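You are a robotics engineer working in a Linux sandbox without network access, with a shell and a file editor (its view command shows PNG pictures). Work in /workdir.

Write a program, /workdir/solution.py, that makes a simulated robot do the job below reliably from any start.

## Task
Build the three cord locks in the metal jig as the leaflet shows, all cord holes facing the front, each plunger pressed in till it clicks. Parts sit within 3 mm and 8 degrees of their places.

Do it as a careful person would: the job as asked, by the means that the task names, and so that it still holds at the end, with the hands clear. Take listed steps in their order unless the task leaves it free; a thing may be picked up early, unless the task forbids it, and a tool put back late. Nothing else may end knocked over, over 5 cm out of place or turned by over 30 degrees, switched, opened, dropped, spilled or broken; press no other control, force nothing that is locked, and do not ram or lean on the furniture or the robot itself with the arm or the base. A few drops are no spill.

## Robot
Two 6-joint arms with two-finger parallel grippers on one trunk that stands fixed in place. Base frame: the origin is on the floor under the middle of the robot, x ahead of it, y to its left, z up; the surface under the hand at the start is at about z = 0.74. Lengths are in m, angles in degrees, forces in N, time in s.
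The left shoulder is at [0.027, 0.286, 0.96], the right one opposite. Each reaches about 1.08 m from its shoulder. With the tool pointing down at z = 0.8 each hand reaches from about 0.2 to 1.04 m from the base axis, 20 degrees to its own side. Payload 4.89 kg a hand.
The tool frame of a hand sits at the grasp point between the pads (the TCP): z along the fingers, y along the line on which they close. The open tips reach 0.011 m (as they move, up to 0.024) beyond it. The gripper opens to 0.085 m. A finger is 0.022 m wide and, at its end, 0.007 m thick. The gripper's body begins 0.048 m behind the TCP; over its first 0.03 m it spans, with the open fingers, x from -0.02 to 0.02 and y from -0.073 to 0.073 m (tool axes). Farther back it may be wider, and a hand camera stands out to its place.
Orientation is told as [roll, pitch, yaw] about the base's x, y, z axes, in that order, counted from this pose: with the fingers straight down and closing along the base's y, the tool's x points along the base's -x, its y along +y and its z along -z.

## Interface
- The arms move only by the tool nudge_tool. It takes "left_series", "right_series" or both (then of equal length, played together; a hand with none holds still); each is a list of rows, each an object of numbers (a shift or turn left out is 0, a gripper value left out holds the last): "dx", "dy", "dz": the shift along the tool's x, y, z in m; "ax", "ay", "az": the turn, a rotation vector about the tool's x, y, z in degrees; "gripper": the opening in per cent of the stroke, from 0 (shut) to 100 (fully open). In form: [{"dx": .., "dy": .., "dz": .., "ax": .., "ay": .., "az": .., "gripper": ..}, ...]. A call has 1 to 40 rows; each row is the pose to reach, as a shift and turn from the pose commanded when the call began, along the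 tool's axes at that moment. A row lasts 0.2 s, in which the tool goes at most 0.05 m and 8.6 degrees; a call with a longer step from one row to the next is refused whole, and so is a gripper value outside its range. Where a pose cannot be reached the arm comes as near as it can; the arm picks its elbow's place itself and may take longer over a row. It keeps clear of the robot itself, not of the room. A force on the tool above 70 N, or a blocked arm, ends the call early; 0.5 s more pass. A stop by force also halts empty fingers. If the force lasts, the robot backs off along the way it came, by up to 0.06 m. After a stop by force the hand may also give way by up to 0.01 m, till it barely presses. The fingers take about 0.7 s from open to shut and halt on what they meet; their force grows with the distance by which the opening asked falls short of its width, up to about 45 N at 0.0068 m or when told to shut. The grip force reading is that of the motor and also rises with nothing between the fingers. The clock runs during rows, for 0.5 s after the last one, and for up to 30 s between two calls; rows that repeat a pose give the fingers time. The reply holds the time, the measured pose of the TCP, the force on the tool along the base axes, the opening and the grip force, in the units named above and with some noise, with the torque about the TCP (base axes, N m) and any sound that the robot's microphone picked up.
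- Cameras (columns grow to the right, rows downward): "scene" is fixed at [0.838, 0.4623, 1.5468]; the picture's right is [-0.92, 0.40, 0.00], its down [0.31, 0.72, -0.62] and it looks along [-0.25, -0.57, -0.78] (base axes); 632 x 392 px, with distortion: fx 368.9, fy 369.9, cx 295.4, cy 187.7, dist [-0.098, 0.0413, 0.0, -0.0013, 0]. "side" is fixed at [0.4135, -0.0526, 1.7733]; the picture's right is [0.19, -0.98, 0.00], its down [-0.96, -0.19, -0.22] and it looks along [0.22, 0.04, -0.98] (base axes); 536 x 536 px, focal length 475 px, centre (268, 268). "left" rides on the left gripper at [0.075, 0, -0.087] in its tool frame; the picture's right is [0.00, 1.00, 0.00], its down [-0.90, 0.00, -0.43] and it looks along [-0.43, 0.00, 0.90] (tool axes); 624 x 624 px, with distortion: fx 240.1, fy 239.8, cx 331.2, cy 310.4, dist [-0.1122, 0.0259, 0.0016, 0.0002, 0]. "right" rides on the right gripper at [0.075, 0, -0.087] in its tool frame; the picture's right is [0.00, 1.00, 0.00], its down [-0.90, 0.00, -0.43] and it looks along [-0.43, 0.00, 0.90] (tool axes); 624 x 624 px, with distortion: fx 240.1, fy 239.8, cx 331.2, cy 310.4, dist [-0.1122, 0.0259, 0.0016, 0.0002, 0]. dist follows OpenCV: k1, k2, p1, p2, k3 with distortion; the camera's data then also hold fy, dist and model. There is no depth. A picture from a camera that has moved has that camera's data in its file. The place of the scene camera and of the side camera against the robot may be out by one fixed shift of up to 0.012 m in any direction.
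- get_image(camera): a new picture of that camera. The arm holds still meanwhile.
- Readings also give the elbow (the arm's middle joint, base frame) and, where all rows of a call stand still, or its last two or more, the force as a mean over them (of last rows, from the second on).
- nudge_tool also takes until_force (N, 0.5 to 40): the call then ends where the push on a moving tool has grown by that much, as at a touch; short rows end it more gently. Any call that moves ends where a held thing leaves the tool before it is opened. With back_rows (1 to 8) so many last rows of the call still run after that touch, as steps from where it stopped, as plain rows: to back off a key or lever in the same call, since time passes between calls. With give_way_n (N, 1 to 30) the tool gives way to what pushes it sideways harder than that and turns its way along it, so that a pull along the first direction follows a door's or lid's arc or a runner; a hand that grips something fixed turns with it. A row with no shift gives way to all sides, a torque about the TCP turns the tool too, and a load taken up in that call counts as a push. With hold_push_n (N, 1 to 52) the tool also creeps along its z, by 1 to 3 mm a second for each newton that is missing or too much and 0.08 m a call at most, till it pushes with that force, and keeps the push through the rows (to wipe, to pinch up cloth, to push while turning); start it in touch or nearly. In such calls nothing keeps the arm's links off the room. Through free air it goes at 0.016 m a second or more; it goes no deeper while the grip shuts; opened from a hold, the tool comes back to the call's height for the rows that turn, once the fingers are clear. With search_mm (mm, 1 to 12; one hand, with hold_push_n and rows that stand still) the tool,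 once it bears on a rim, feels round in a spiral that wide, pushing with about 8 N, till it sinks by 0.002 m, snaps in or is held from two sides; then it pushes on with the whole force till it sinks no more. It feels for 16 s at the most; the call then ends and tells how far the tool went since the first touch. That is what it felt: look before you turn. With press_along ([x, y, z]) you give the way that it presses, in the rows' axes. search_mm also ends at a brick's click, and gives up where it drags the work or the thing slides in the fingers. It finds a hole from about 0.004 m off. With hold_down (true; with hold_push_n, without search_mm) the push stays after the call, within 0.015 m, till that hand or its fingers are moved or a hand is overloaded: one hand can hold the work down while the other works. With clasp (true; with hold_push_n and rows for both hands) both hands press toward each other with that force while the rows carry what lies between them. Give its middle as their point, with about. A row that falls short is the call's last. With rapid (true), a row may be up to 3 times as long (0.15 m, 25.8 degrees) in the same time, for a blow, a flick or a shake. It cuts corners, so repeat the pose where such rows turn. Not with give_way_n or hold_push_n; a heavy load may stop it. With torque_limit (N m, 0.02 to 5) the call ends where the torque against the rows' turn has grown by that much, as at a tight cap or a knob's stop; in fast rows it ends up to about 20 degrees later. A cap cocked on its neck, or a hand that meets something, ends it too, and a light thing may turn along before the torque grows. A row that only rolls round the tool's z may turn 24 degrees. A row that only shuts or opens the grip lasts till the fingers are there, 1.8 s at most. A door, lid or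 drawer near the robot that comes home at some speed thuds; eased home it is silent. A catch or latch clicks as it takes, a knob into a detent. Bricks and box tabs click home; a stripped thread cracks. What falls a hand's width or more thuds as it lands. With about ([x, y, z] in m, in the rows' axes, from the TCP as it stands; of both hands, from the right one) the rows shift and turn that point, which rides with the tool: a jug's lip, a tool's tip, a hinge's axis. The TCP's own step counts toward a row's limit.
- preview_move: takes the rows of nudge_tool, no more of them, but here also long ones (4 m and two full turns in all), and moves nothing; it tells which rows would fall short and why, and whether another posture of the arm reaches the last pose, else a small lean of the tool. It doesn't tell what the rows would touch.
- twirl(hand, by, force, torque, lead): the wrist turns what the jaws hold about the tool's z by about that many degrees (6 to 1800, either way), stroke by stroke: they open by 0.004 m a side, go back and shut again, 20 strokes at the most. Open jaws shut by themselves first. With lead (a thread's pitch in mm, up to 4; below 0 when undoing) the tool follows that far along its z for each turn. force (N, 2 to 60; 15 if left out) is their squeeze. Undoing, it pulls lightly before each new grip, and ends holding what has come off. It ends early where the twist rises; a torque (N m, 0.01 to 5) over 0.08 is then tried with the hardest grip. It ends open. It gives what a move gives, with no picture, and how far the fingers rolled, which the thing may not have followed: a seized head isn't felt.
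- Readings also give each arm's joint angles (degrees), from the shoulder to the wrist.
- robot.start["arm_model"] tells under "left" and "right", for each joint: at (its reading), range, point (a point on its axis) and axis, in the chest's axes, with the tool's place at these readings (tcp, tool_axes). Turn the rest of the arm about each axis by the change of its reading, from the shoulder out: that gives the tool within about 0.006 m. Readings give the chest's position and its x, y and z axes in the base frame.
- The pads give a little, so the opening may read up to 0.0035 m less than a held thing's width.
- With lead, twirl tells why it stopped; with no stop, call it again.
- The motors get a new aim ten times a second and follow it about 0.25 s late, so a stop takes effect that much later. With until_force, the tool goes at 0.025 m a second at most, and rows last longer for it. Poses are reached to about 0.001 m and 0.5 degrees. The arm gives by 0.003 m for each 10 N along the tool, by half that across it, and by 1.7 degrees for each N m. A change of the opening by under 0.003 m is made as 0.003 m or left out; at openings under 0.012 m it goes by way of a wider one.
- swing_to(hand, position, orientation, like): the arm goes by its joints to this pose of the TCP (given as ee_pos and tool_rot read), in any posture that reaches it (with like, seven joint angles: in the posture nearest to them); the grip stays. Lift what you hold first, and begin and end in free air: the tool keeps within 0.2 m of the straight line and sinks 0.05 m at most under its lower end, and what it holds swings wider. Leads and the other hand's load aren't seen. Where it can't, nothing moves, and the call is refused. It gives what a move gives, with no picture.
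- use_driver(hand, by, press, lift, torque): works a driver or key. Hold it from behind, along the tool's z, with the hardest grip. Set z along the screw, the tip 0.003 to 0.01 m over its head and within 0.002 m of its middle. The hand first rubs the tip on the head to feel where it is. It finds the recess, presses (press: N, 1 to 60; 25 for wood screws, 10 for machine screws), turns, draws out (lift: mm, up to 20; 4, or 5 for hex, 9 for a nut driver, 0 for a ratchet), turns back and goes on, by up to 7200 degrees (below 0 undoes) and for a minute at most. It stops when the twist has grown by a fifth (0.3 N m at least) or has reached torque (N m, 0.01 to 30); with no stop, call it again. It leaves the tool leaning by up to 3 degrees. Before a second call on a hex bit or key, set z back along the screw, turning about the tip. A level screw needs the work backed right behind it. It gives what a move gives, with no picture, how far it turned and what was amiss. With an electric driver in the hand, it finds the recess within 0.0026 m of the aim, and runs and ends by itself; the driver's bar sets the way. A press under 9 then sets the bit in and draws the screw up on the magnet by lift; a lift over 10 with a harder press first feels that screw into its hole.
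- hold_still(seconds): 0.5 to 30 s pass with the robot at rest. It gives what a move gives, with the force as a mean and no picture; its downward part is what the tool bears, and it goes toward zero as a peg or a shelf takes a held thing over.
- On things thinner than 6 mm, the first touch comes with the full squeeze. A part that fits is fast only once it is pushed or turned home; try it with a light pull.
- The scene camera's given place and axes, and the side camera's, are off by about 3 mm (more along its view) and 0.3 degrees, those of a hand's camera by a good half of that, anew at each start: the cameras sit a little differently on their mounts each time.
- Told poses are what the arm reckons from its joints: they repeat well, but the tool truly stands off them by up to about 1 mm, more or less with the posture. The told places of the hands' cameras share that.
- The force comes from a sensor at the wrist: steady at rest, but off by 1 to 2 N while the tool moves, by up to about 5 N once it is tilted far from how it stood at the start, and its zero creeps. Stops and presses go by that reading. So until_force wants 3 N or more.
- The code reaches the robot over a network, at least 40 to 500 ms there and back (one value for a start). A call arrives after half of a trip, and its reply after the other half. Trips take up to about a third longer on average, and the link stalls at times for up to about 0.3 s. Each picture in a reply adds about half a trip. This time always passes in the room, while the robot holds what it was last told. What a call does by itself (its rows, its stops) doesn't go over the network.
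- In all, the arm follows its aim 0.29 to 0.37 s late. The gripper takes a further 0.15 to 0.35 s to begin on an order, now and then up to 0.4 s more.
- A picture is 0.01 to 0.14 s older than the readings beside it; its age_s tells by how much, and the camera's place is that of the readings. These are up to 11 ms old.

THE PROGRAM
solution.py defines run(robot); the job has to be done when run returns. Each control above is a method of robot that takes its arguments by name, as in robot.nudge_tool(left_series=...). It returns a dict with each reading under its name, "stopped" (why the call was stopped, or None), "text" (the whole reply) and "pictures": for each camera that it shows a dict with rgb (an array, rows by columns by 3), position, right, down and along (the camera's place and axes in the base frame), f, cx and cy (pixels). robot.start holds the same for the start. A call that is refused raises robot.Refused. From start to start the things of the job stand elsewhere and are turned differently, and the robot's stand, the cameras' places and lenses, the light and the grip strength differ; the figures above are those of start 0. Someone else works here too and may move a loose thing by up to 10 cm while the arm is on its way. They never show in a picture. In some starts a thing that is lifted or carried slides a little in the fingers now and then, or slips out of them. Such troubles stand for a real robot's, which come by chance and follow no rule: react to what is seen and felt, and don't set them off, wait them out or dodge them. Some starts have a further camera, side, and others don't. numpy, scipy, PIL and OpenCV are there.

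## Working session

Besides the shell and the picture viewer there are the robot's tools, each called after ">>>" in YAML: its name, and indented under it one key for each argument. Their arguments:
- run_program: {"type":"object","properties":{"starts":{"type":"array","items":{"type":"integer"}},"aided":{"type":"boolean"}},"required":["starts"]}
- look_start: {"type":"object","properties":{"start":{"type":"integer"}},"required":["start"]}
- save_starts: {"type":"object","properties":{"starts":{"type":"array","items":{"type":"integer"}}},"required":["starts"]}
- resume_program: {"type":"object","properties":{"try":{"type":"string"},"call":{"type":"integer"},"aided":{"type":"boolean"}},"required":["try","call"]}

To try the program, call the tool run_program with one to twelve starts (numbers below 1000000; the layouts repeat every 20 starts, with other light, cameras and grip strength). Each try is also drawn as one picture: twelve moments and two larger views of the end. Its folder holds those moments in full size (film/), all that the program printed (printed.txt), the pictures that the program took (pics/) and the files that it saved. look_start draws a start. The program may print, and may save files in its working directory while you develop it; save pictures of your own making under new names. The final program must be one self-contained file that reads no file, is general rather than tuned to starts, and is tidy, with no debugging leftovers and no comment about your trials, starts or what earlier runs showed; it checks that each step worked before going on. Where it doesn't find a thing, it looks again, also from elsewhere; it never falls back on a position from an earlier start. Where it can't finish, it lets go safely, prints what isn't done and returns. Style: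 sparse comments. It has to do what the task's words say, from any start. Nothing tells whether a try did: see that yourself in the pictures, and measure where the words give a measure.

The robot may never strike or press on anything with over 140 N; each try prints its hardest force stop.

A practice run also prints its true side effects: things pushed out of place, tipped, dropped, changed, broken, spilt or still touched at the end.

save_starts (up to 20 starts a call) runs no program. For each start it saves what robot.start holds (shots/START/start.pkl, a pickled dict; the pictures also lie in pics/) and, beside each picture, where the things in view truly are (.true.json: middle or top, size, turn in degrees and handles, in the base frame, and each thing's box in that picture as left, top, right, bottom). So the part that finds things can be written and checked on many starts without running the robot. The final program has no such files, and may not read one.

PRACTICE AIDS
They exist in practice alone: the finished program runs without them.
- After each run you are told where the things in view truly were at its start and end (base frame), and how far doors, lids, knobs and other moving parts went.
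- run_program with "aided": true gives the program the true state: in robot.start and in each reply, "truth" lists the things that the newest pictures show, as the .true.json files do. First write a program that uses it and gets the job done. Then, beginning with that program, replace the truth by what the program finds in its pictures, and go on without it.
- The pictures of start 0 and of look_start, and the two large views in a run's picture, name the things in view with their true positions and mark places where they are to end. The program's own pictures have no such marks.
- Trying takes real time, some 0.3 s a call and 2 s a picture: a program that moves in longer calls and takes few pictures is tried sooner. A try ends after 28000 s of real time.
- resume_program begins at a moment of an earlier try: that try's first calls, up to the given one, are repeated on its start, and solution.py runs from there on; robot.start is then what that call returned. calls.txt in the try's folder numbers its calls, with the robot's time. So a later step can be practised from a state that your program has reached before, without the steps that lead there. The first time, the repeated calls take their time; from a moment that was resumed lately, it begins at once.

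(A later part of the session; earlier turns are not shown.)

>>> run_program:
  starts: [96,82,88,97,65,66]
  aided: true

```text
start 96: the program ran to its end; ended at 765 s after 367 calls; force stops 0; side effects: none; picture: runs/012_start96/film.png
truly, at the start (base frame, m): red cord lock barrel middle [0.776, -0.058, 0.756], turned -82.0 degrees; cord lock spring middle [0.788, 0.02, 0.747], turned 70.0 degrees; black cord lock barrel middle [0.791, 0.07, 0.756], turned -136.0 degrees; cord lock spring middle [0.817, -0.19, 0.747], turned -88.0 degrees; teal cord lock barrel middle [0.654, 0.283, 0.756], turned -111.0 degrees; cord lock spring middle [0.752, 0.059, 0.747], turned -151.0 degrees; red cord lock plunger middle [0.727, -0.288, 0.749], turned -51.0 degrees; black cord lock plunger middle [0.577, -0.229, 0.763], turned -110.0 degrees; teal cord lock plunger middle [0.633, -0.249, 0.763], turned -110.0 degrees; brass bag foot middle [0.66, -0.34, 0.754], turned -90.0 degrees; spring block middle [0.643, -0.223, 0.746], turned -110.0 degrees; brass bag foot middle [0.66, -0.4, 0.754], turned -90.0 degrees; brass bag foot middle [0.73, -0.34, 0.754], turned -90.0 degrees; brass bag foot middle [0.73, -0.4, 0.754], turned -90.0 degrees; barrel block middle [0.72, 0.205, 0.746], turned -90.0 degrees; red bottom panel middle [0.76, -0.57, 0.755], turned -90.0 degrees
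truly, at the end (base frame, m): red cord lock barrel middle [0.697, 0.081, 0.761], turned -90.0 degrees; cord lock spring middle [0.696, 0.02, 0.756], turned 77.0 degrees; black cord lock barrel middle [0.697, 0.02, 0.761], turned -90.0 degrees; cord lock spring middle [0.696, -0.04, 0.756], turned -82.0 degrees; teal cord lock barrel middle [0.697, -0.04, 0.761], turned -89.0 degrees; cord lock spring middle [0.696, 0.08, 0.756], turned -154.0 degrees; red cord lock plunger middle [0.697, 0.081, 0.778], turned -87.0 degrees; black cord lock plunger middle [0.697, 0.02, 0.778], turned -89.0 degrees; teal cord lock plunger middle [0.697, -0.04, 0.778], turned -91.0 degrees; brass bag foot middle [0.66, -0.4, 0.754], turned -90.0 degrees; brass bag foot middle [0.66, -0.34, 0.754], turned -90.0 degrees; brass bag foot middle [0.73, -0.4, 0.754], turned -90.0 degrees; spring block middle [0.643, -0.223, 0.746], turned -110.0 degrees; brass bag foot middle [0.73, -0.34, 0.754], turned -90.0 degrees; red bottom panel middle [0.76, -0.57, 0.755], turned -90.0 degrees; barrel block middle [0.72, 0.205, 0.746], turned -90.0 degrees
At the teal lock's barrel, the teal barrel slipped out of the fingers; looking again.
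All three cord locks are built.

start 82: the program ran to its end; ended at 741 s after 380 calls; force stops 0; side effects: none; picture: runs/012_start82/film.png
truly, at the start (base frame, m): red cord lock barrel middle [0.729, 0.079, 0.756], turned 120.0 degrees; cord lock spring middle [0.77, -0.088, 0.747], turned -65.0 degrees; black cord lock barrel middle [0.693, 0.17, 0.756], turned -147.0 degrees; cord lock spring middle [0.74, -0.014, 0.747], turned 1.0 degrees; teal cord lock barrel middle [0.717, 0.348, 0.756], turned -20.0 degrees; cord lock spring middle [0.478, -0.196, 0.747], turned -57.0 degrees; red cord lock plunger middle [0.861, -0.117, 0.749], turned -18.0 degrees; black cord lock plunger middle [0.563, -0.156, 0.763], turned -87.0 degrees; teal cord lock plunger middle [0.623, -0.152, 0.763], turned -87.0 degrees; brass bag foot middle [0.68, -0.29, 0.754], turned -90.0 degrees; brass bag foot middle [0.61, -0.29, 0.754], turned -90.0 degrees; spring block middle [0.621, -0.124, 0.746], turned -87.0 degrees; brass bag foot middle [0.68, -0.35, 0.754], turned -90.0 degrees; brass bag foot middle [0.61, -0.35, 0.754], turned -90.0 degrees; barrel block middle [0.67, 0.255, 0.746], turned -90.0 degrees; red bottom panel middle [0.71, -0.52, 0.755], turned -90.0 degrees
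truly, at the end (base frame, m): red cord lock barrel middle [0.647, 0.13, 0.761], turned 90.0 degrees; cord lock spring middle [0.646, 0.011, 0.756], turned -69.0 degrees; black cord lock barrel middle [0.646, 0.07, 0.761], turned -90.0 degrees; cord lock spring middle [0.646, 0.13, 0.756], turned -3.0 degrees; teal cord lock barrel middle [0.646, 0.01, 0.761], turned -91.0 degrees; cord lock spring middle [0.646, 0.07, 0.756], turned -43.0 degrees; red cord lock plunger middle [0.647, 0.13, 0.778], turned -89.0 degrees; black cord lock plunger middle [0.646, 0.07, 0.778], turned -90.0 degrees; teal cord lock plunger middle [0.646, 0.01, 0.778], turned -88.0 degrees; brass bag foot middle [0.61, -0.35, 0.754], turned -90.0 degrees; brass bag foot middle [0.61, -0.29, 0.754], turned -90.0 degrees; brass bag foot middle [0.68, -0.35, 0.754], turned -90.0 degrees; red bottom panel middle [0.71, -0.52, 0.755], turned -90.0 degrees; brass bag foot middle [0.68, -0.29, 0.754], turned -90.0 degrees; barrel block middle [0.67, 0.255, 0.746], turned -90.0 degrees; panel rest middle [0.755, -0.52, 0.747], turned -90.0 degrees
At the red lock's barrel, the red barrel slipped out of the fingers; looking again.
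All three cord locks are built.

start 88: the program ran to its end; ended at 1228 s after 560 calls; force stops 0; side effects: none; picture: runs/012_start88/film.png
truly, at the start (base frame, m): red cord lock barrel middle [0.758, 0.069, 0.756], turned 153.0 degrees; cord lock spring middle [0.753, 0.026, 0.747], turned 40.0 degrees; black cord lock barrel middle [0.574, 0.182, 0.75], turned 148.0 degrees; cord lock spring middle [0.708, -0.005, 0.747], turned 97.0 degrees; teal cord lock barrel middle [0.481, 0.139, 0.756], turned 79.0 degrees; cord lock spring middle [0.712, 0.054, 0.747], turned -84.0 degrees; red cord lock plunger middle [0.745, -0.2, 0.749], turned -104.0 degrees; black cord lock plunger middle [0.515, -0.259, 0.763], turned -65.0 degrees; teal cord lock plunger middle [0.569, -0.233, 0.763], turned -65.0 degrees; spring block middle [0.557, -0.208, 0.746], turned -65.0 degrees; brass bag foot middle [0.61, -0.34, 0.754], turned -90.0 degrees; barrel block middle [0.677, 0.254, 0.746], turned -82.0 degrees; brass bag foot middle [0.68, -0.34, 0.754], turned -90.0 degrees; brass bag foot middle [0.61, -0.4, 0.754], turned -90.0 degrees; brass bag foot middle [0.68, -0.4, 0.754], turned -90.0 degrees
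truly, at the end (base frame, m): red cord lock barrel middle [0.645, 0.081, 0.761], turned 90.0 degrees; cord lock spring middle [0.646, -0.04, 0.756], turned 59.0 degrees; black cord lock barrel middle [0.645, 0.02, 0.761], turned 92.0 degrees; cord lock spring middle [0.645, 0.02, 0.756], turned 114.0 degrees; teal cord lock barrel middle [0.645, -0.04, 0.761], turned 89.0 degrees; cord lock spring middle [0.645, 0.081, 0.756], turned -71.0 degrees; red cord lock plunger middle [0.645, 0.081, 0.778], turned -89.0 degrees; black cord lock plunger middle [0.645, 0.02, 0.778], turned -91.0 degrees; teal cord lock plunger middle [0.645, -0.04, 0.778], turned -89.0 degrees; brass bag foot middle [0.61, -0.4, 0.754], turned -90.0 degrees; brass bag foot middle [0.61, -0.34, 0.754], turned -90.0 degrees; brass bag foot middle [0.68, -0.4, 0.754], turned -90.0 degrees; brass bag foot middle [0.68, -0.34, 0.754], turned -90.0 degrees; spring block middle [0.557, -0.208, 0.746], turned -65.0 degrees; red bottom panel middle [0.71, -0.57, 0.755], turned -90.0 degrees; barrel block middle [0.677, 0.254, 0.746], turned -82.0 degrees
At the black lock's barrel, no loose black barrel was found; looking again.
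At the teal lock's plunger, no loose teal plunger was found; looking again.
At the teal lock's plunger, no loose teal plunger was found; looking again.
At the teal lock's plunger, no loose teal plunger was found; looking again.
At the teal lock's plunger, no loose teal plunger was found; looking again.
At the teal lock's plunger, no loose teal plunger was found; looking again.
All three cord locks are built.

start 97: the program ran to its end; ended at 970 s after 470 calls; force stops 0; side effects: none; picture: runs/012_start97/film.png
truly, at the start (base frame, m): red cord lock barrel middle [0.664, 0.108, 0.756], turned 96.0 degrees; cord lock spring middle [0.807, 0.062, 0.747], turned 119.0 degrees; black cord lock barrel middle [0.835, 0.0, 0.756], turned -31.0 degrees; cord lock spring middle [0.802, -0.072, 0.747], turned 102.0 degrees; teal cord lock barrel middle [0.64, 0.31, 0.756], turned 63.0 degrees; cord lock spring middle [0.67, -0.087, 0.746], turned -176.0 degrees; red cord lock plunger middle [0.792, -0.197, 0.763], turned -88.0 degrees; black cord lock plunger middle [0.672, -0.201, 0.763], turned -88.0 degrees; teal cord lock plunger middle [0.732, -0.199, 0.763], turned -88.0 degrees; barrel block middle [0.77, 0.255, 0.746], turned -90.0 degrees; brass bag foot middle [0.71, -0.29, 0.754], turned -90.0 degrees; spring block middle [0.731, -0.171, 0.746], turned -88.0 degrees; brass bag foot middle [0.71, -0.35, 0.754], turned -90.0 degrees; brass bag foot middle [0.78, -0.29, 0.754], turned -90.0 degrees; brass bag foot middle [0.78, -0.35, 0.754], turned -90.0 degrees
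truly, at the end (base frame, m): red cord lock barrel middle [0.745, 0.13, 0.761], turned 90.0 degrees; cord lock spring middle [0.746, 0.129, 0.756], turned 125.0 degrees; black cord lock barrel middle [0.747, 0.07, 0.761], turned -89.0 degrees; cord lock spring middle [0.746, 0.07, 0.756], turned 108.0 degrees; teal cord lock barrel middle [0.747, 0.01, 0.761], turned 90.0 degrees; cord lock spring middle [0.75, -0.085, 0.746], turned 174.0 degrees; red cord lock plunger middle [0.745, 0.13, 0.778], turned -91.0 degrees; black cord lock plunger middle [0.747, 0.07, 0.778], turned -91.0 degrees; teal cord lock plunger middle [0.732, -0.199, 0.763], turned -88.0 degrees; brass bag foot middle [0.71, -0.35, 0.754], turned -90.0 degrees; brass bag foot middle [0.71, -0.29, 0.754], turned -90.0 degrees; brass bag foot middle [0.78, -0.35, 0.754], turned -90.0 degrees; red bottom panel middle [0.81, -0.52, 0.755], turned -90.0 degrees; brass bag foot middle [0.78, -0.29, 0.754], turned -90.0 degrees
At the teal lock's spring, no loose steel spring was found; looking again.
At the teal lock's spring, the right arm fell short; looking again.
At the teal lock's spring, the right arm fell short; looking again.
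At the teal lock's spring, the right arm fell short; looking again.
At the teal lock's spring, the right arm fell short; looking again.
At the teal lock's spring, the right arm fell short; looking again.
At the teal lock's spring, the right arm fell short; looking again.
Not done: spring of the teal lock, plunger of the teal lock.

start 65: the program ran to its end; ended at 514 s after 288 calls; force stops 0; side effects: none; picture: runs/012_start65/film.png
truly, at the start (base frame, m): red cord lock barrel middle [0.73, -0.12, 0.756], turned 16.0 degrees; cord lock spring middle [0.411, -0.033, 0.747], turned -14.0 degrees; black cord lock barrel middle [0.536, 0.03, 0.756], turned 42.0 degrees; cord lock spring middle [0.634, -0.075, 0.747], turned 172.0 degrees; teal cord lock barrel middle [0.517, -0.053, 0.756], turned -73.0 degrees; cord lock spring middle [0.679, 0.065, 0.747], turned -27.0 degrees; red cord lock plunger middle [0.729, -0.168, 0.749], turned -5.0 degrees; black cord lock plunger middle [0.525, -0.295, 0.763], turned -80.0 degrees; teal cord lock plunger middle [0.584, -0.285, 0.763], turned -80.0 degrees; barrel block middle [0.62, 0.155, 0.746], turned -90.0 degrees; brass bag foot middle [0.63, -0.39, 0.754], turned -90.0 degrees; brass bag foot middle [0.56, -0.39, 0.754], turned -90.0 degrees; brass bag foot middle [0.63, -0.45, 0.754], turned -90.0 degrees; spring block middle [0.58, -0.257, 0.746], turned -80.0 degrees; brass bag foot middle [0.56, -0.45, 0.754], turned -90.0 degrees; leaflet middle [0.88, -0.06, 0.873], turned -91.0 degrees
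truly, at the end (base frame, m): red cord lock barrel middle [0.596, 0.03, 0.761], turned 90.0 degrees; cord lock spring middle [0.596, 0.03, 0.756], turned -24.0 degrees; black cord lock barrel middle [0.596, -0.03, 0.761], turned 93.0 degrees; cord lock spring middle [0.596, -0.089, 0.756], turned 160.0 degrees; teal cord lock barrel middle [0.596, -0.089, 0.761], turned -90.0 degrees; cord lock spring middle [0.596, -0.03, 0.756], turned -15.0 degrees; red cord lock plunger middle [0.596, 0.03, 0.778], turned 91.0 degrees; black cord lock plunger middle [0.596, -0.03, 0.778], turned -90.0 degrees; teal cord lock plunger middle [0.596, -0.089, 0.778], turned -88.0 degrees; brass bag foot middle [0.56, -0.45, 0.754], turned -90.0 degrees; brass bag foot middle [0.56, -0.39, 0.754], turned -90.0 degrees; brass bag foot middle [0.63, -0.45, 0.754], turned -90.0 degrees; brass bag foot middle [0.63, -0.39, 0.754], turned -90.0 degrees; spring block middle [0.58, -0.257, 0.746], turned -80.0 degrees; red bottom panel middle [0.66, -0.62, 0.755], turned -90.0 degrees; panel rest middle [0.705, -0.62, 0.747], turned -90.0 degrees
All three cord locks are built.

start 66: the program ran to its end; ended at 640 s after 316 calls; force stops 0; side effects: none; picture: runs/012_start66/film.png
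truly, at the start (base frame, m): red cord lock barrel middle [0.631, 0.067, 0.756], turned 97.0 degrees; cord lock spring middle [0.827, -0.001, 0.747], turned -93.0 degrees; black cord lock barrel middle [0.663, 0.013, 0.756], turned 169.0 degrees; cord lock spring middle [0.809, 0.057, 0.747], turned 104.0 degrees; teal cord lock barrel middle [0.85, 0.047, 0.756], turned 178.0 degrees; cord lock spring middle [0.653, -0.301, 0.747], turned -150.0 degrees; red cord lock plunger middle [0.792, -0.278, 0.749], turned -135.0 degrees; black cord lock plunger middle [0.698, -0.205, 0.763], turned -87.0 degrees; teal cord lock plunger middle [0.758, -0.202, 0.763], turned -87.0 degrees; brass bag foot middle [0.71, -0.34, 0.754], turned -90.0 degrees; brass bag foot middle [0.71, -0.4, 0.754], turned -90.0 degrees; barrel block middle [0.77, 0.205, 0.746], turned -90.0 degrees; brass bag foot middle [0.78, -0.34, 0.754], turned -90.0 degrees; brass bag foot middle [0.78, -0.4, 0.754], turned -90.0 degrees; spring block middle [0.757, -0.174, 0.746], turned -87.0 degrees; red bottom panel middle [0.81, -0.57, 0.755], turned -90.0 degrees
truly, at the end (base frame, m): red cord lock barrel middle [0.747, 0.081, 0.761], turned 90.0 degrees; cord lock spring middle [0.747, 0.081, 0.756], turned -96.0 degrees; black cord lock barrel middle [0.747, 0.02, 0.761], turned 91.0 degrees; cord lock spring middle [0.746, 0.019, 0.756], turned 108.0 degrees; teal cord lock barrel middle [0.747, -0.04, 0.761], turned 90.0 degrees; red cord lock plunger middle [0.747, 0.081, 0.778], turned -91.0 degrees; black cord lock plunger middle [0.747, 0.02, 0.778], turned -90.0 degrees; teal cord lock plunger middle [0.747, -0.04, 0.778], turned -87.0 degrees; brass bag foot middle [0.71, -0.4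, 0.754], turned -90.0 degrees; brass bag foot middle [0.71, -0.34, 0.754], turned -90.0 degrees; brass bag foot middle [0.78, -0.4, 0.754], turned -90.0 degrees; brass bag foot middle [0.78, -0.34, 0.754], turned -90.0 degrees
All three cord locks are built.
```

```bash
cd /workdir && ls && ls runs | tail -12 && wc -l src/*.py && cat src/10_base.py src/20_view.py
```

```text
dev
log.txt
pics
runs
shots
solution.py
src
start0
truth.py
v
011_start68
011_start69
011_start70
011_start75
011_start76
011_start77
012_start65
012_start66
012_start82
012_start88
012_start96
012_start97
   79 src/10_base.py
  112 src/20_view.py
  115 src/30_jig.py
  151 src/40_parts.py
  165 src/45_measure.py
  125 src/50_scene.py
  137 src/60_arm.py
  235 src/70_hands.py
  221 src/80_job.py
 1340 total
"""Builds three cord locks in the jig: the barrels, then the springs, then the plungers."""
from functools import cached_property

import cv2
import numpy as np
from scipy import ndimage
from scipy.optimize import least_squares
from scipy.spatial.transform import Rotation

MM = 0.001
UP = np.array([0.0, 0.0, 1.0])
TABLE = 0.74
JIG_HEIGHT = 16 * MM
POCKET_DEPTH = 11 * MM
POCKETS = {"red": 60 * MM, "black": 0.0, "teal": -60 * MM}
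GREY = 120.0


class Trouble(Exception):
    """A step did not work out; the hands are to let go and the table is to be looked over again."""


def unit(v):
    return v / np.linalg.norm(v, axis=-1, keepdims=True)


def heading(yaw):
    return np.array([np.cos(np.radians(yaw)), np.sin(np.radians(yaw)), 0.0])


def bearing(v):
    return np.degrees(np.arctan2(v[1], v[0]))


def wrap(angle, period=360.0):
    return (angle + period / 2) % period - period / 2


def turn(vector):
    return Rotation.from_rotvec(vector).as_matrix()


def tool_axes(rpy):
    return Rotation.from_euler("xyz", rpy, degrees=True).as_matrix() @ np.diag([-1.0, 1.0, -1.0])


def sample(image, uv):
    """Bilinear look-up at pixel positions of any shape."""
    flat = np.nan_to_num(uv.reshape(-1, 2)).astype(np.float32)
    count = len(flat)
    flat = np.pad(flat, ((0, -count % 256), (0, 0))).reshape(-1, 256, 2)
    values = cv2.remap(image, flat, None, cv2.INTER_LINEAR, borderMode=cv2.BORDER_REPLICATE)
    return values.reshape(-1, *image.shape[2:])[:count].reshape(uv.shape[:-1] + image.shape[2:])


def blur(image, sigma):
    return cv2.GaussianBlur(image.astype(np.float32), (0, 0), sigma)


def haze(image):
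    return cv2.blur(cv2.blur(np.float32(image), (61, 61)), (61, 61))


def ramp(value, zero, one):
    return np.clip((value - zero) / (one - zero), 0, 1).astype(np.float32)


def plane(middle, half, step):
    """A level square grid of points, indexed by x and y."""
    line = np.arange(-round(half / step), round(half / step) + 1) * step
    return np.stack(np.meshgrid(line, line, [0.0], indexing="ij"), -1)[:, :, 0] + middle


def solve(misses, x, prior, spread, scale):
    """Least squares that shrugs off misses well over the scale (pixels) but heeds the prior."""
    def cost(y):
        r = misses(y)
        return np.r_[np.sign(r) * scale * np.sqrt(np.log1p((r / scale) ** 2)), 0.5 * (y - prior) / spread]
    return least_squares(cost, x, x_scale=np.minimum(spread, 0.01), max_nfev=12).x
# ---------------------------------------------------------------- pictures

class View:
    """A hand camera's picture with its place, corrected for the mount and the colour cast."""

    def __init__(self, picture, mount=np.zeros(6), white=None, jig=None):
        u, _, vt = np.linalg.svd(np.array([picture[k] for k in ("right", "down", "along")], float).T)
        self.told = np.array(picture["position"], float), u @ vt
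        self.focal = np.array([picture["f"], picture.get("fy", picture["f"])])
        self.centre = np.array([picture["cx"], picture["cy"]])
        self.dist = np.array(picture.get("dist", np.zeros(5)), float)
        self.raw = np.ascontiguousarray(picture["rgb"][..., :3])
        if white is None:
            white = np.median(self.raw[:len(self.raw) // 2].reshape(-1, 3), 0)
        self.rgb = self.raw * np.float32(GREY / white)
        self.grey = self.rgb @ np.float32([0.3, 0.59, 0.11])
        self.jig = jig
        self.remount(mount)

    def remount(self, mount):
        origin, axes = self.told
        self.origin, self.axes = origin + axes @ mount[:3], axes @ turn(mount[3:])

    def slopes(self, points):
        q = (points - self.origin) @ self.axes
        depth = np.maximum(q[..., 2], 1e-4)
        return q[..., 0] / depth, q[..., 1] / depth

    def project(self, points):
        x, y = self.slopes(points)
        k1, k2, p1, p2, k3 = self.dist
        r = np.minimum(x * x + y * y, 4.0)
        gain = 1 + r * (k1 + r * (k2 + r * k3))
        bent = [x * gain + 2 * p1 * x * y + p2 * (r + 2 * x * x), y * gain + p1 * (r + 2 * y * y) + 2 * p2 * x * y]
        return np.stack(bent, -1) * self.focal + self.centre

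    def locate(self, points):
        """Pixels of the points, and which of them are in the picture and clear of the open gripper."""
        x, y = self.slopes(points)
        uv = self.project(points)
        gripper = np.interp(abs(x), [0.3, 0.31, 0.55, 0.7, 1.1, 1.5], [0.6, 0.11, 0.16, 0.37, 0.44, 0.85])
        framed = (abs(uv - np.array(self.grey.shape[::-1]) / 2) < len(self.grey) / 2 - 4).all(-1)
        return uv, framed & (y < gripper) & (x * x + y * y < 3.0)

    def framed(self, points):
        return self.locate(points)[1]

    def cover(self, points):
        """The pixels under a convex solid."""
        mask = np.zeros(self.grey.shape, np.uint8)
        uv = np.clip(self.project(points), -2000, 2000)
        return cv2.fillConvexPoly(mask, cv2.convexHull(np.int32(np.round(uv))), 1) > 0

    @cached_property
    def layers(self):
        """How much each pixel looks like each kind of stuff."""
        soft = blur(self.rgb, 0.7)
        level = soft.mean(-1)
        warm, blue = ((soft[..., k] - soft[..., 1]) / (level + 6) for k in (0, 2))
        chroma = np.hypot(warm, blue)
        grain = blur(abs(blur(self.grey, 0.5) - blur(self.grey, 1.6)), 1.0) / blur(self.grey + 5, 4.0)
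        light = 0.75 * GREY
        for _ in range(2):
            table = (chroma < 0.1) & (level > 0.82 * light) & (level < 1.3 * GREY)
            light = (haze(level * table) + 0.02 * GREY) / (haze(table) + 0.02)
        black = ramp(level / light, 0.8, 0.6) * ramp(chroma * (level + 6), 20, 13)
        regions, _ = ndimage.label(black < 0.4)
        gleams = np.bincount(regions.ravel())[regions] < 1200
        layers = {"red": ramp(warm, 0.3, 0.7) * ramp(blue, -0.3, -0.15),
                  "teal": ramp(warm, -0.12, -0.32) * ramp(blue - 0.15 * warm, -0.04, 0.01),
                  "black": np.maximum(black, gleams & (regions > 0) & (chroma < 0.15)),
                  "wood": ramp(np.hypot(warm - 0.17, blue + 0.22), 0.17, 0.11),
                  "mat": ramp(np.hypot(warm + 0.3, blue + 0.11), 0.2, 0.14) * ramp(blue, -0.01, -0.04),
                  "table": ramp(chroma, 0.16, 0.08) * ramp(level, 45, 60),
                  "lines": ramp(grain - np.median(grain), 0.008, 0.035)}
        for colour in POCKETS:
            label = self.cover(self.jig.box(LABEL_FRONT, LABEL_BACK, LABEL_SIDE, 0, POCKETS[colour], 1.5 * MM))
            layers[colour][label] *= 0.35
        solid = ndimage.binary_opening((chroma > 0.15) | (level < 0.5 * light), np.ones((5, 5)))
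        solid |= self.cover(self.jig.box(JIG_FRONT, JIG_BACK, JIG_SIDE, JIG_HEIGHT))
        layers["calm"] = np.float32(~ndimage.binary_dilation(solid, iterations=5))
        layers["wire"] = layers["lines"] * layers["calm"]
        return {name: np.uint8(255 * layer) for name, layer in layers.items()}

    def share(self, name, uv):
        return sample(self.layers[name], uv) / np.float32(255)


def vote(views, names, points):
    """The mean of these layers over the views that see each point, and how many do."""
    total, count = 0.0, 0
    for view in views:
        uv, seen = view.locate(points)
        total = total + np.array([view.share(name, uv) for name in names]) * seen
        count = count + seen
    return *(total / np.maximum(count, 1)), count


def find_edges(image, view, points, outward, reach, least):
    """Looks across an expected outline for the nearest steep fall of the image."""
    uv = view.project(points)
    along = view.project(points + 0.1 * MM * unit(np.cross(outward, points - view.origin))) - uv
    normal = unit(along[:, ::-1] * [1, -1])
    normal *= np.sign(((view.project(points + 0.1 * MM * outward) - uv) * normal).sum(1))[:, None]
    steps = np.arange(-reach - 1, reach + 1.01, 0.25)
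    values = sample(image, uv[:, None] + steps[:, None] * normal[:, None])
    fall, steps = values[:, :-6] - values[:, 6:], steps[3:-3]
    best = (fall * np.exp(-0.5 * (steps / reach) ** 2))[:, 1:-1].argmax(1) + 1
    peak = fall[np.arange(len(uv)), best]
    weight = np.exp(-0.5 * (steps - steps[best, None]) ** 2) * np.maximum(fall - peak[:, None] / 2, 0)
    offset = (weight * steps).sum(1) / (weight.sum(1) + 1e-9)
    return uv + offset[:, None] * normal, normal, peak > least
```

```bash
cd /workdir && cat src/60_arm.py src/70_hands.py
```

```text
# ---------------------------------------------------------------- the arms

FINGER, STROKE, PAD = 24 * MM, 85 * MM, 11 * MM
YAW_LIMIT = 115.0


class Pose:
    """A hand's place: the point between the shut fingertips, the yaw, and the lean toward the camera's side."""

    def __init__(self, tip, yaw, lean=0.0):
        self.tip, self.yaw, self.lean = np.array(tip, float), float(yaw), float(lean)
        self.axes = tool_axes([0, -lean, yaw])

    def raised(self, by):
        return Pose(self.tip + by * UP, self.yaw, self.lean)

    def steps_to(self, other, length, angle):
        swing = np.hypot(other.yaw - self.yaw, other.lean - self.lean)
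        travel = np.linalg.norm(other.tip - self.tip) + FINGER * np.radians(abs(other.lean - self.lean))
        return int(max(travel / length, swing / angle)) + 1

    def toward(self, other, share):
        return Pose(*(a + share * (b - a) for a, b in zip((self.tip, self.yaw, self.lean), (other.tip, other.yaw, other.lean))))

    def take(self, part):
        return part.moved(self.axes.T, -self.tip @ self.axes)

    def give(self, held):
        return held.moved(self.axes, self.tip)

    def bringing(self, point, target):
        """The same attitude, with this point of the hand at the target."""
        return Pose(target - self.axes @ point, self.yaw, self.lean)


def hand_balls(opening):
    """The gripper and its camera as balls (x, y, z, radius) about the fingertips."""
    gap = opening / MM / 2
    side = [(x, gap + 3.5, z, 4.5) for x in (-7.5, 0, 7.5) for z in (-4, -12, -20)]
    side += [(-5, gap + 11, -32, 10), (5, gap + 11, -32, 10), (0, gap + 17, -47, 15), (0, 50, -72, 23), (0, 50, -95, 23)]
    middle = [(0, 0, -95, 25), (0, 0, -125, 42), (0, 0, -165, 42), (0, 0, -210, 45), (0, 0, -266, 60), (80, 0, -122, 22)]
    return np.array(side + [(x, -y, z, r) for x, y, z, r in side] + middle) * MM


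class Arm:
    def __init__(self, robot, side):
        self.robot, self.side, self.sign = robot, side, 1 if side == "left" else -1
        model = robot.start["arm_model"][side]
        self.base = robot.start["chest position"] + np.array(model["point"][0]) @ robot.start["chest axes"]
        self.mount, self.white, self.jig = np.zeros(6), None, None
        self.held, self.clicked = None, False
        self.read(robot.start)

    def read(self, reply):
        rpy = reply[self.side + "_tool_rot"]
        self.tcp, self.axes = np.array(reply[self.side + "_ee_pos"]), tool_axes(rpy)
        self.pose = Pose(self.tcp + FINGER * self.axes[:, 2], rpy[2], -rpy[1])
        self.pose.axes = self.axes
        self.width = reply[self.side + "_width"]

    def wrist(self, pose):
        """Where the forearm ends."""
        joint = pose.tip - 0.266 * pose.axes[:, 2]
        span = (joint - self.base)[:2]
        outward = heading(bearing(span) + self.sign * np.degrees(np.arcsin(min(1, 0.134 / np.linalg.norm(span)))))
        across = np.cross(UP, outward)
        return joint - 0.1 * unit(np.cross(pose.axes[:, 2], across)) + self.sign * 0.134 * across

    def reaches(self, pose):
        return abs(pose.yaw) <= YAW_LIMIT and 0.25 < np.linalg.norm(self.wrist(pose) - self.base) < 0.808

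    def balls(self, poses, opening):
        """The hand, the wrist and a held part in these poses, as middles and radii of balls."""
        balls = hand_balls(opening)
        if self.held:
            balls = np.r_[balls, np.pad(np.concatenate(self.held.rims(6)), ((0, 0), (0, 1)))]
        points = np.array([np.r_[pose.tip + balls[:, :3] @ pose.axes.T, [self.wrist(pose)]] for pose in poses])
        return points, np.r_[balls[:, 3], 0.05]

    def room(self, scene, poses, opening, ignore=None):
        return scene.room(*self.balls(poses, opening), ignore).min()

    def play(self, poses, opening=None, **options):
        rows = []
        for pose in poses:
            shift = (pose.tip - FINGER * pose.axes[:, 2] - self.tcp) @ self.axes
            swing = Rotation.from_matrix(self.axes.T @ pose.axes).as_rotvec(degrees=True)
            rows.append(dict(zip(("dx", "dy", "dz", "ax", "ay", "az"), map(float, np.r_[shift, swing]))))
            if opening is not None:
                rows[-1]["gripper"] = float(100 * min(opening / STROKE, 1))
        try:
            reply = self.robot.nudge_tool(**{self.side + "_series": rows}, **options)
        except self.robot.Refused as refusal:
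            raise Trouble(f"the {self.side} arm refused a move ({refusal})") from None
        self.read(reply)
        self.clicked |= any(sound in str(reply.get("heard")) for sound in ("snap", "click"))
        if self.held and ("left the tool" in str(reply["stopped"]) or self.width < self.held.radius):
            name, self.held = self.held.name, None
            raise Trouble(f"the {name} slipped out of the fingers")
        return reply

    def follow(self, *goals, opening=None, within=8 * MM):
        """Eases through the goals in free air."""
        path, last = [], self.pose
        for goal in goals:
            count = last.steps_to(goal, 0.018 if self.held else 0.028, 5.2)
            shares = np.arange(1, count + 1) / count
            path += [last.toward(goal, s * s * (3 - 2 * s)) for s in shares] + [goal]
            last = goal
        for first in range(0, len(path), 40):
            if self.play(path[first:first + 40], opening)["stopped"]:
                raise Trouble(f"the {self.side} arm was stopped on its way")
        if np.linalg.norm(self.pose.tip - last.tip) > within:
            raise Trouble(f"the {self.side} arm fell short")

    def rise(self, by):
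        self.follow(self.pose.raised(by), within=by)

    def settle(self, goal):
        for _ in range(3):
            if np.linalg.norm((self.pose.tip - goal.tip)[:2]) < 0.4 * MM and self.pose.steps_to(goal, 1.5 * MM, 0.6) == 1:
                return
            self.follow(goal)

    def feel_down(self, goal, force=5.0, step=2 * MM):
        """Goes to the goal till the tool touches; gives the reply."""
        start, count = self.pose, min(self.pose.steps_to(goal, step, 2.0), 39)
        return self.play([start.toward(goal, (k + 1) / count) for k in range(count)] + [goal], until_force=force)

    def grip(self, opening):
        self.play([self.pose] * 3, opening)

    def picture(self):
        return self.robot.get_image(camera=self.side)["pictures"][self.side]

    def look(self):
        return View(self.picture(), self.mount, self.white, self.jig)
# ---------------------------------------------------------------- moving parts about

GRIP_DEPTH = {"barrel": 14 * MM, "plunger": 10 * MM, "spring": 7 * MM}
GRIP_OPENING = {"barrel": 0.0, "plunger": 0.0, "spring": 8.5 * MM}
TURN_GRIP = {"barrel": 8 * MM, "plunger": 4.5 * MM, "spring": 3 * MM}
PLAY = 16 * MM
# Stances for close pictures: cost, lean, and how far the fingertips are past the spot.
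OBLIQUE = [(0, 35, 0.03), (15, 20, 0.0), (30, 35, -0.03), (35, 0, -0.03), (50, 20, -0.06)]
OVERHEAD = [(0, 0, 0.075), (40, -20, 0.035), (60, 0, 0.045)]


def crowding(room):
    """A cost, in degrees of yaw, for passing close to things."""
    return 40 * max(0.0, 1 - room / (9 * MM)) + 400 * max(0.0, 1 - room / (3 * MM))


def top_grasps(part):
    """Upright hands on the part, each with a cost; best with the cord hole toward the camera."""
    if abs(part.axis[2]) > 0.7:
        tip = part.centre + (part.half - GRIP_DEPTH[part.kind]) * UP
        best = 0.0 if part.hole is None else wrap(bearing(part.hole), 180)
        for yaw in best + np.arange(-210, 211, 6):
            off = 0.0 if part.hole is None else abs(wrap(yaw - best, 180))
            yield off + 0.1 * abs(yaw), Pose(tip, yaw), 2 * part.radius
    else:
        middle = part.centre + (6 * MM if part.kind == "plunger" else 0) * part.axis
        tip = middle - (part.radius - 2.5 * MM) * UP
        for quarter in range(-3, 4):
            yaw = bearing(part.axis) + 90 * quarter
            for aside in (0, -2.5, 2.5, -5, 5):
                shift = aside * MM * heading(yaw)
                if quarter % 2:
                    yield 60 + 8 * abs(aside), Pose(np.r_[part.centre[:2], tip[2]] + shift, yaw), 2 * part.half
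                else:
                    yield 0.1 * abs(yaw) + 8 * abs(aside), Pose(tip + shift, yaw), 2 * part.radius
            if quarter % 2 == 0 and part.kind != "spring":
                yield 100 + 0.1 * abs(yaw), Pose(tip, yaw).raised(BLOCK_HEIGHT - 1.5 * MM), 2 * part.radius


def turning_grasps(part):
    """Leaning hands from which a quarter turn stands a lying part up or lays an inverted one down.

    Each comes with the lean that it ends in. The hand leans less toward its camera than away from it.
    """
    if abs(part.axis[2]) < 0.7:
        ends = [part.axis, -part.axis] if part.kind == "spring" else [part.axis]
        ways = [(end, unit(UP - end[2] * end), bearing(-end), np.degrees(np.arccos(end[2])), part.radius) for end in ends]
    else:
        ways = [(UP, -heading(yaw), yaw, 90.0, part.shape[0, 0]) for yaw in range(-180, 180, 15)]
    for end, side, yaw, swing, radius in ways:
        corner = part.centre + (part.half - TURN_GRIP[part.kind]) * end - (radius - 2 * MM) * side
        for way in (1, -1):
            pose = Pose(corner, wrap(yaw + 90 - 90 * way), way * swing / 2 - 7)
            pose.tip += PAD * np.sign(pose.axes[:, 0] @ side) * pose.axes[:, 0]
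            yield 0.1 * abs(pose.yaw), pose, 2 * radius, pose.lean - way * swing


class Hands:
    """Both arms over the table: looking, picking up and putting down."""

    def __init__(self, robot):
        self.arms = [Arm(robot, "left"), Arm(robot, "right")]
        self.arm, self.scene, self.misses = None, None, []

    def use(self, arm):
        for other in self.arms:
            if other is not arm and self.arm in (other, None):
                self.park(other)
        self.arm = arm

    def park(self, arm):
        self.travel(Pose([0.45, 0.45 * arm.sign, TABLE + 0.24], 0), STROKE, arm)

    def travel(self, goal, opening=None, arm=None):
        """Goes over to the goal, as low as the things on the way allow; over all loose parts if the way is long."""
        arm = arm or self.arm
        start, widest = arm.pose, max(arm.width, opening or 0)
        lowest = min(start.tip[2], goal.tip[2])
        if np.linalg.norm((goal.tip - start.tip)[:2]) > 0.06:
            points, radii = arm.balls([start, goal], widest)
            lowest = max(lowest, TABLE + 0.04 + (np.array([[start.tip[2]], [goal.tip[2]]]) - points[..., 2] + radii).max())
        for level in lowest + np.arange(0, 0.25, 0.008):
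            over = [pose.raised(max(0, level - pose.tip[2])) for pose in (start, goal)]
            count = over[0].steps_to(over[1], 8 * MM, 5.0)
            way = [over[0].toward(over[1], k / count) for k in range(count + 1)]
            if self.scene is None or arm.room(self.scene, way, widest) > 7.5 * MM:
                break
        if level - start.tip[2] > 1 * MM and opening is not None and abs(opening - arm.width) > 3 * MM:
            arm.rise(level - start.tip[2])
        corners = [pose for pose, end in zip(over, (arm.pose, goal)) if pose.tip[2] - end.tip[2] > 1.5 * MM]
        arm.follow(*corners, goal, opening=opening)

    def set_up(self):
        """Finds the jig and calibrates each hand's camera on it."""
        for arm in self.arms:
            self.use(arm)
            for x, y, yaw in ((0.54, 0.1, 0), (0.62, 0.0, 0), (0.5, 0.22, -15), (0.48, -0.1, 10), (0.62, 0.25, 0)):
                self.travel(Pose([x, y * arm.sign, TABLE + 0.2], yaw * arm.sign, 15), STROKE)
                view = arm.look()
                score, jig = spot_jig(view)
                if score > 0.55 and self.calibrate(view, jig):
                    break
            else:
                raise Trouble("the jig was not found")

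    def calibrate(self, first, jig):
        arm, views = self.arm, [first]
        jig, _, agreement = calibrate(views, jig)
        if agreement < 0.6:
            return False
        for ahead, height, yaw, lean in ((0.0, 0.09, 0, 0), (0.03, 0.05, 65, 0), (0.01, 0.05, 0, 25),
                                         (0.02, 0.05, 0, -12), (0.03, 0.05, -65, 0)):
            yaw = jig.yaw + yaw * arm.sign
            pose = Pose(jig.origin + ahead * heading(yaw) + height * UP, yaw, lean)
            while not arm.reaches(pose):
                pose.tip += 0.01 * unit((arm.base - pose.tip) * [1, 1, 0])
            self.travel(pose)
            views.append(arm.look())
        jig, mount, agreement = calibrate(views, jig)
        if agreement > 0.7:
            arm.jig, arm.mount, arm.white = jig, mount, table_colour(views, jig)
        return agreement > 0.7

    def survey(self, shift=0.0):
        """Looks over the whole work area with both cameras."""
        views = []
        for arm in sorted(self.arms, key=lambda arm: arm is not self.arm):
            self.use(arm)
            for x, y, lean in ((-0.08, -0.03, 0), (0.07, 0.03, 20), (0.07, 0.17, 20), (0.07, 0.32, 20), (-0.06, 0.33, 0), (-0.08, 0.17, 0)):
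                spot = arm.jig.place([x - abs(shift), (y + shift) * arm.sign, 0.125])
                self.travel(Pose(spot, arm.jig.yaw, lean), STROKE)
                views.append(arm.look())
        self.scene = Scene(views, self.arm.jig, self.scene)

    def vantage(self, spot, yaw=0.0, above=False):
        """A list with a close picture of the spot, a low one from about that side or one from above; or empty."""
        arm, options = self.arm, []
        for cost, lean, ahead in OVERHEAD if above else OBLIQUE:
            for swing in range(-105, 106, 15) if above else range(-30, 31, 15):
                for height in np.arange(0.03, 0.13, 0.01):
                    pose = Pose(spot + ahead * heading(yaw + swing) + height * UP, yaw + swing, lean)
                    if arm.reaches(pose.raised(0.02)) and arm.room(self.scene, [pose], STROKE) > 12 * MM:
                        options.append((cost + height / MM + abs(swing) * (0.4 if above else 1.5), pose))
                        break
        if not options:
            return []
        self.travel(min(options, key=lambda option: option[0])[1], STROKE)
        return [arm.look()]

    def examine(self, rough, views=None):
        """The part near that place as close pictures show it, or None; the scene is brought up to date."""
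        if views is None and rough.kind == "spring":
            views = self.vantage(rough.centre) + self.vantage(rough.centre, above=True)
        elif views is None:
            side = 1 if self.arm.pose.yaw > 0 else -1
            views = [view for yaw in (55, 0, -55) for view in self.vantage(rough.centre, yaw * side)]
        lift = self.arm.jig.origin[2] - self.scene.jig.origin[2]
        part = identify(views, rough, self.scene.floors(rough.centre) + lift)
        self.scene.parts = [part] * bool(part) + [p for p in self.scene.parts if p is not rough]
        return part, views

    def choose(self, part, grasps, least=0.0):
        """The best grasp that the working arm reaches, as pose, opening and the rest; or None."""
        options = []
        for cost, pose, width, *rest in grasps:
            cost += 300 * sum(abs(wrap(pose.yaw - miss.yaw, 180)) < 15 and np.linalg.norm(pose.tip - miss.tip) < 6 * MM
                              for miss in self.misses)
            if self.arm.reaches(pose) and self.arm.reaches(pose.raised(0.04)):
                for play, extra in ((PLAY, 0), (PLAY / 2, 12)):
                    room = self.arm.room(self.scene, [pose, pose.raised(0.02)], width + play, part)
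                    if room > least:
                        options.append((cost + extra + crowding(room), (pose, width + play, *rest)))
        return min(options, key=lambda option: option[0])[1] if options else None

    def pick(self, part, views, grasps, least=-3 * MM):
        """Takes the part after a last look; gives what else the grasp tells."""
        arm = self.arm
        grasp = self.choose(part, grasps(part), least)
        if grasp is None:
            raise Trouble(f"the fingers have no room at the {part.name}")
        over = grasp[0].raised(0.03)
        while arm.room(self.scene, [over], STROKE) < 9 * MM and over.tip[2] < TABLE + 0.15:
            over = over.raised(0.005)
        self.travel(over, STROKE)
        seen, _ = self.examine(part, views + [arm.look()])
        if not seen or seen.kind != part.kind or abs(seen.tilt - part.tilt) > 30:
            raise Trouble(f"the {part.name} is no longer as it was")
        alike = [g for g in grasps(seen) if abs(g[1].yaw - over.yaw) < 25 and abs(g[1].lean - over.lean) < 25]
        pose, opening, *rest = self.choose(seen, alike, least - 2 * MM) or (None, None)
        if pose is None:
            raise Trouble(f"the fingers have no room at the {part.name}")
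        arm.follow(pose.raised(over.tip[2] - pose.tip[2]))
        self.grasp(seen, pose, opening)
        return rest

    def grasp(self, part, pose, opening):
        """Goes down from above the pose and shuts the fingers on the part."""
        arm = self.arm
        arm.grip(opening)
        self.misses.append(pose)
        if arm.feel_down(pose, 6.0, 3 * MM)["stopped"]:
            raise Trouble(f"the fingers met something at the {part.name}")
        arm.grip(GRIP_OPENING[part.kind])
        if not opening - PLAY - 4 * MM < arm.width < opening - PLAY / 2 + 3 * MM:
            raise Trouble(f"the fingers did not close on the {part.name}")
        self.misses.pop()
        self.scene.parts = [other for other in self.scene.parts if other is not part]
        arm.held = arm.pose.take(part)
        arm.held.centre[1] = 0.0

    def release(self):
        arm = self.arm
        part, arm.held = arm.pose.give(arm.held), None
        arm.grip(arm.width + 10 * MM)
        self.scene.parts.insert(0, part)
        arm.rise(0.03)
        return part

    def put_down(self, lean, suits=lambda part: True):
        """Sets the held part on a free spot in front of the jig, with the hand at that lean."""
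        arm, scene = self.arm, self.scene
        spots = plane(arm.jig.place([-0.16, 0, -JIG_HEIGHT]), 0.24, 0.02)[7:-7].reshape(-1, 3)
        free = scene.room(spots)
        cost = np.linalg.norm(spots - arm.pose.tip, axis=1) - 6 * np.minimum(free, 0.07)
        for spot in spots[np.argsort(cost)[:120]]:
            for yaw in sorted(range(-90, 91, 30), key=lambda yaw: abs(yaw - arm.pose.yaw) + abs(yaw)):
                pose = Pose(spot, yaw, lean).bringing(arm.held.centre, spot)
                pose = pose.raised(spot[2] - np.concatenate(pose.give(arm.held).rims())[:, 2].min())
                if (arm.reaches(pose) and arm.reaches(pose.raised(0.05))
                        and arm.room(scene, [pose], arm.width + PLAY) > 12 * MM and suits(pose.give(arm.held))):
                    arm.rise(0.015)
                    self.travel(pose.raised(0.012))
                    arm.feel_down(pose.raised(-3 * MM), 4.0, 1.5 * MM)
                    return self.release()
        raise Trouble("no free spot on the table")
```

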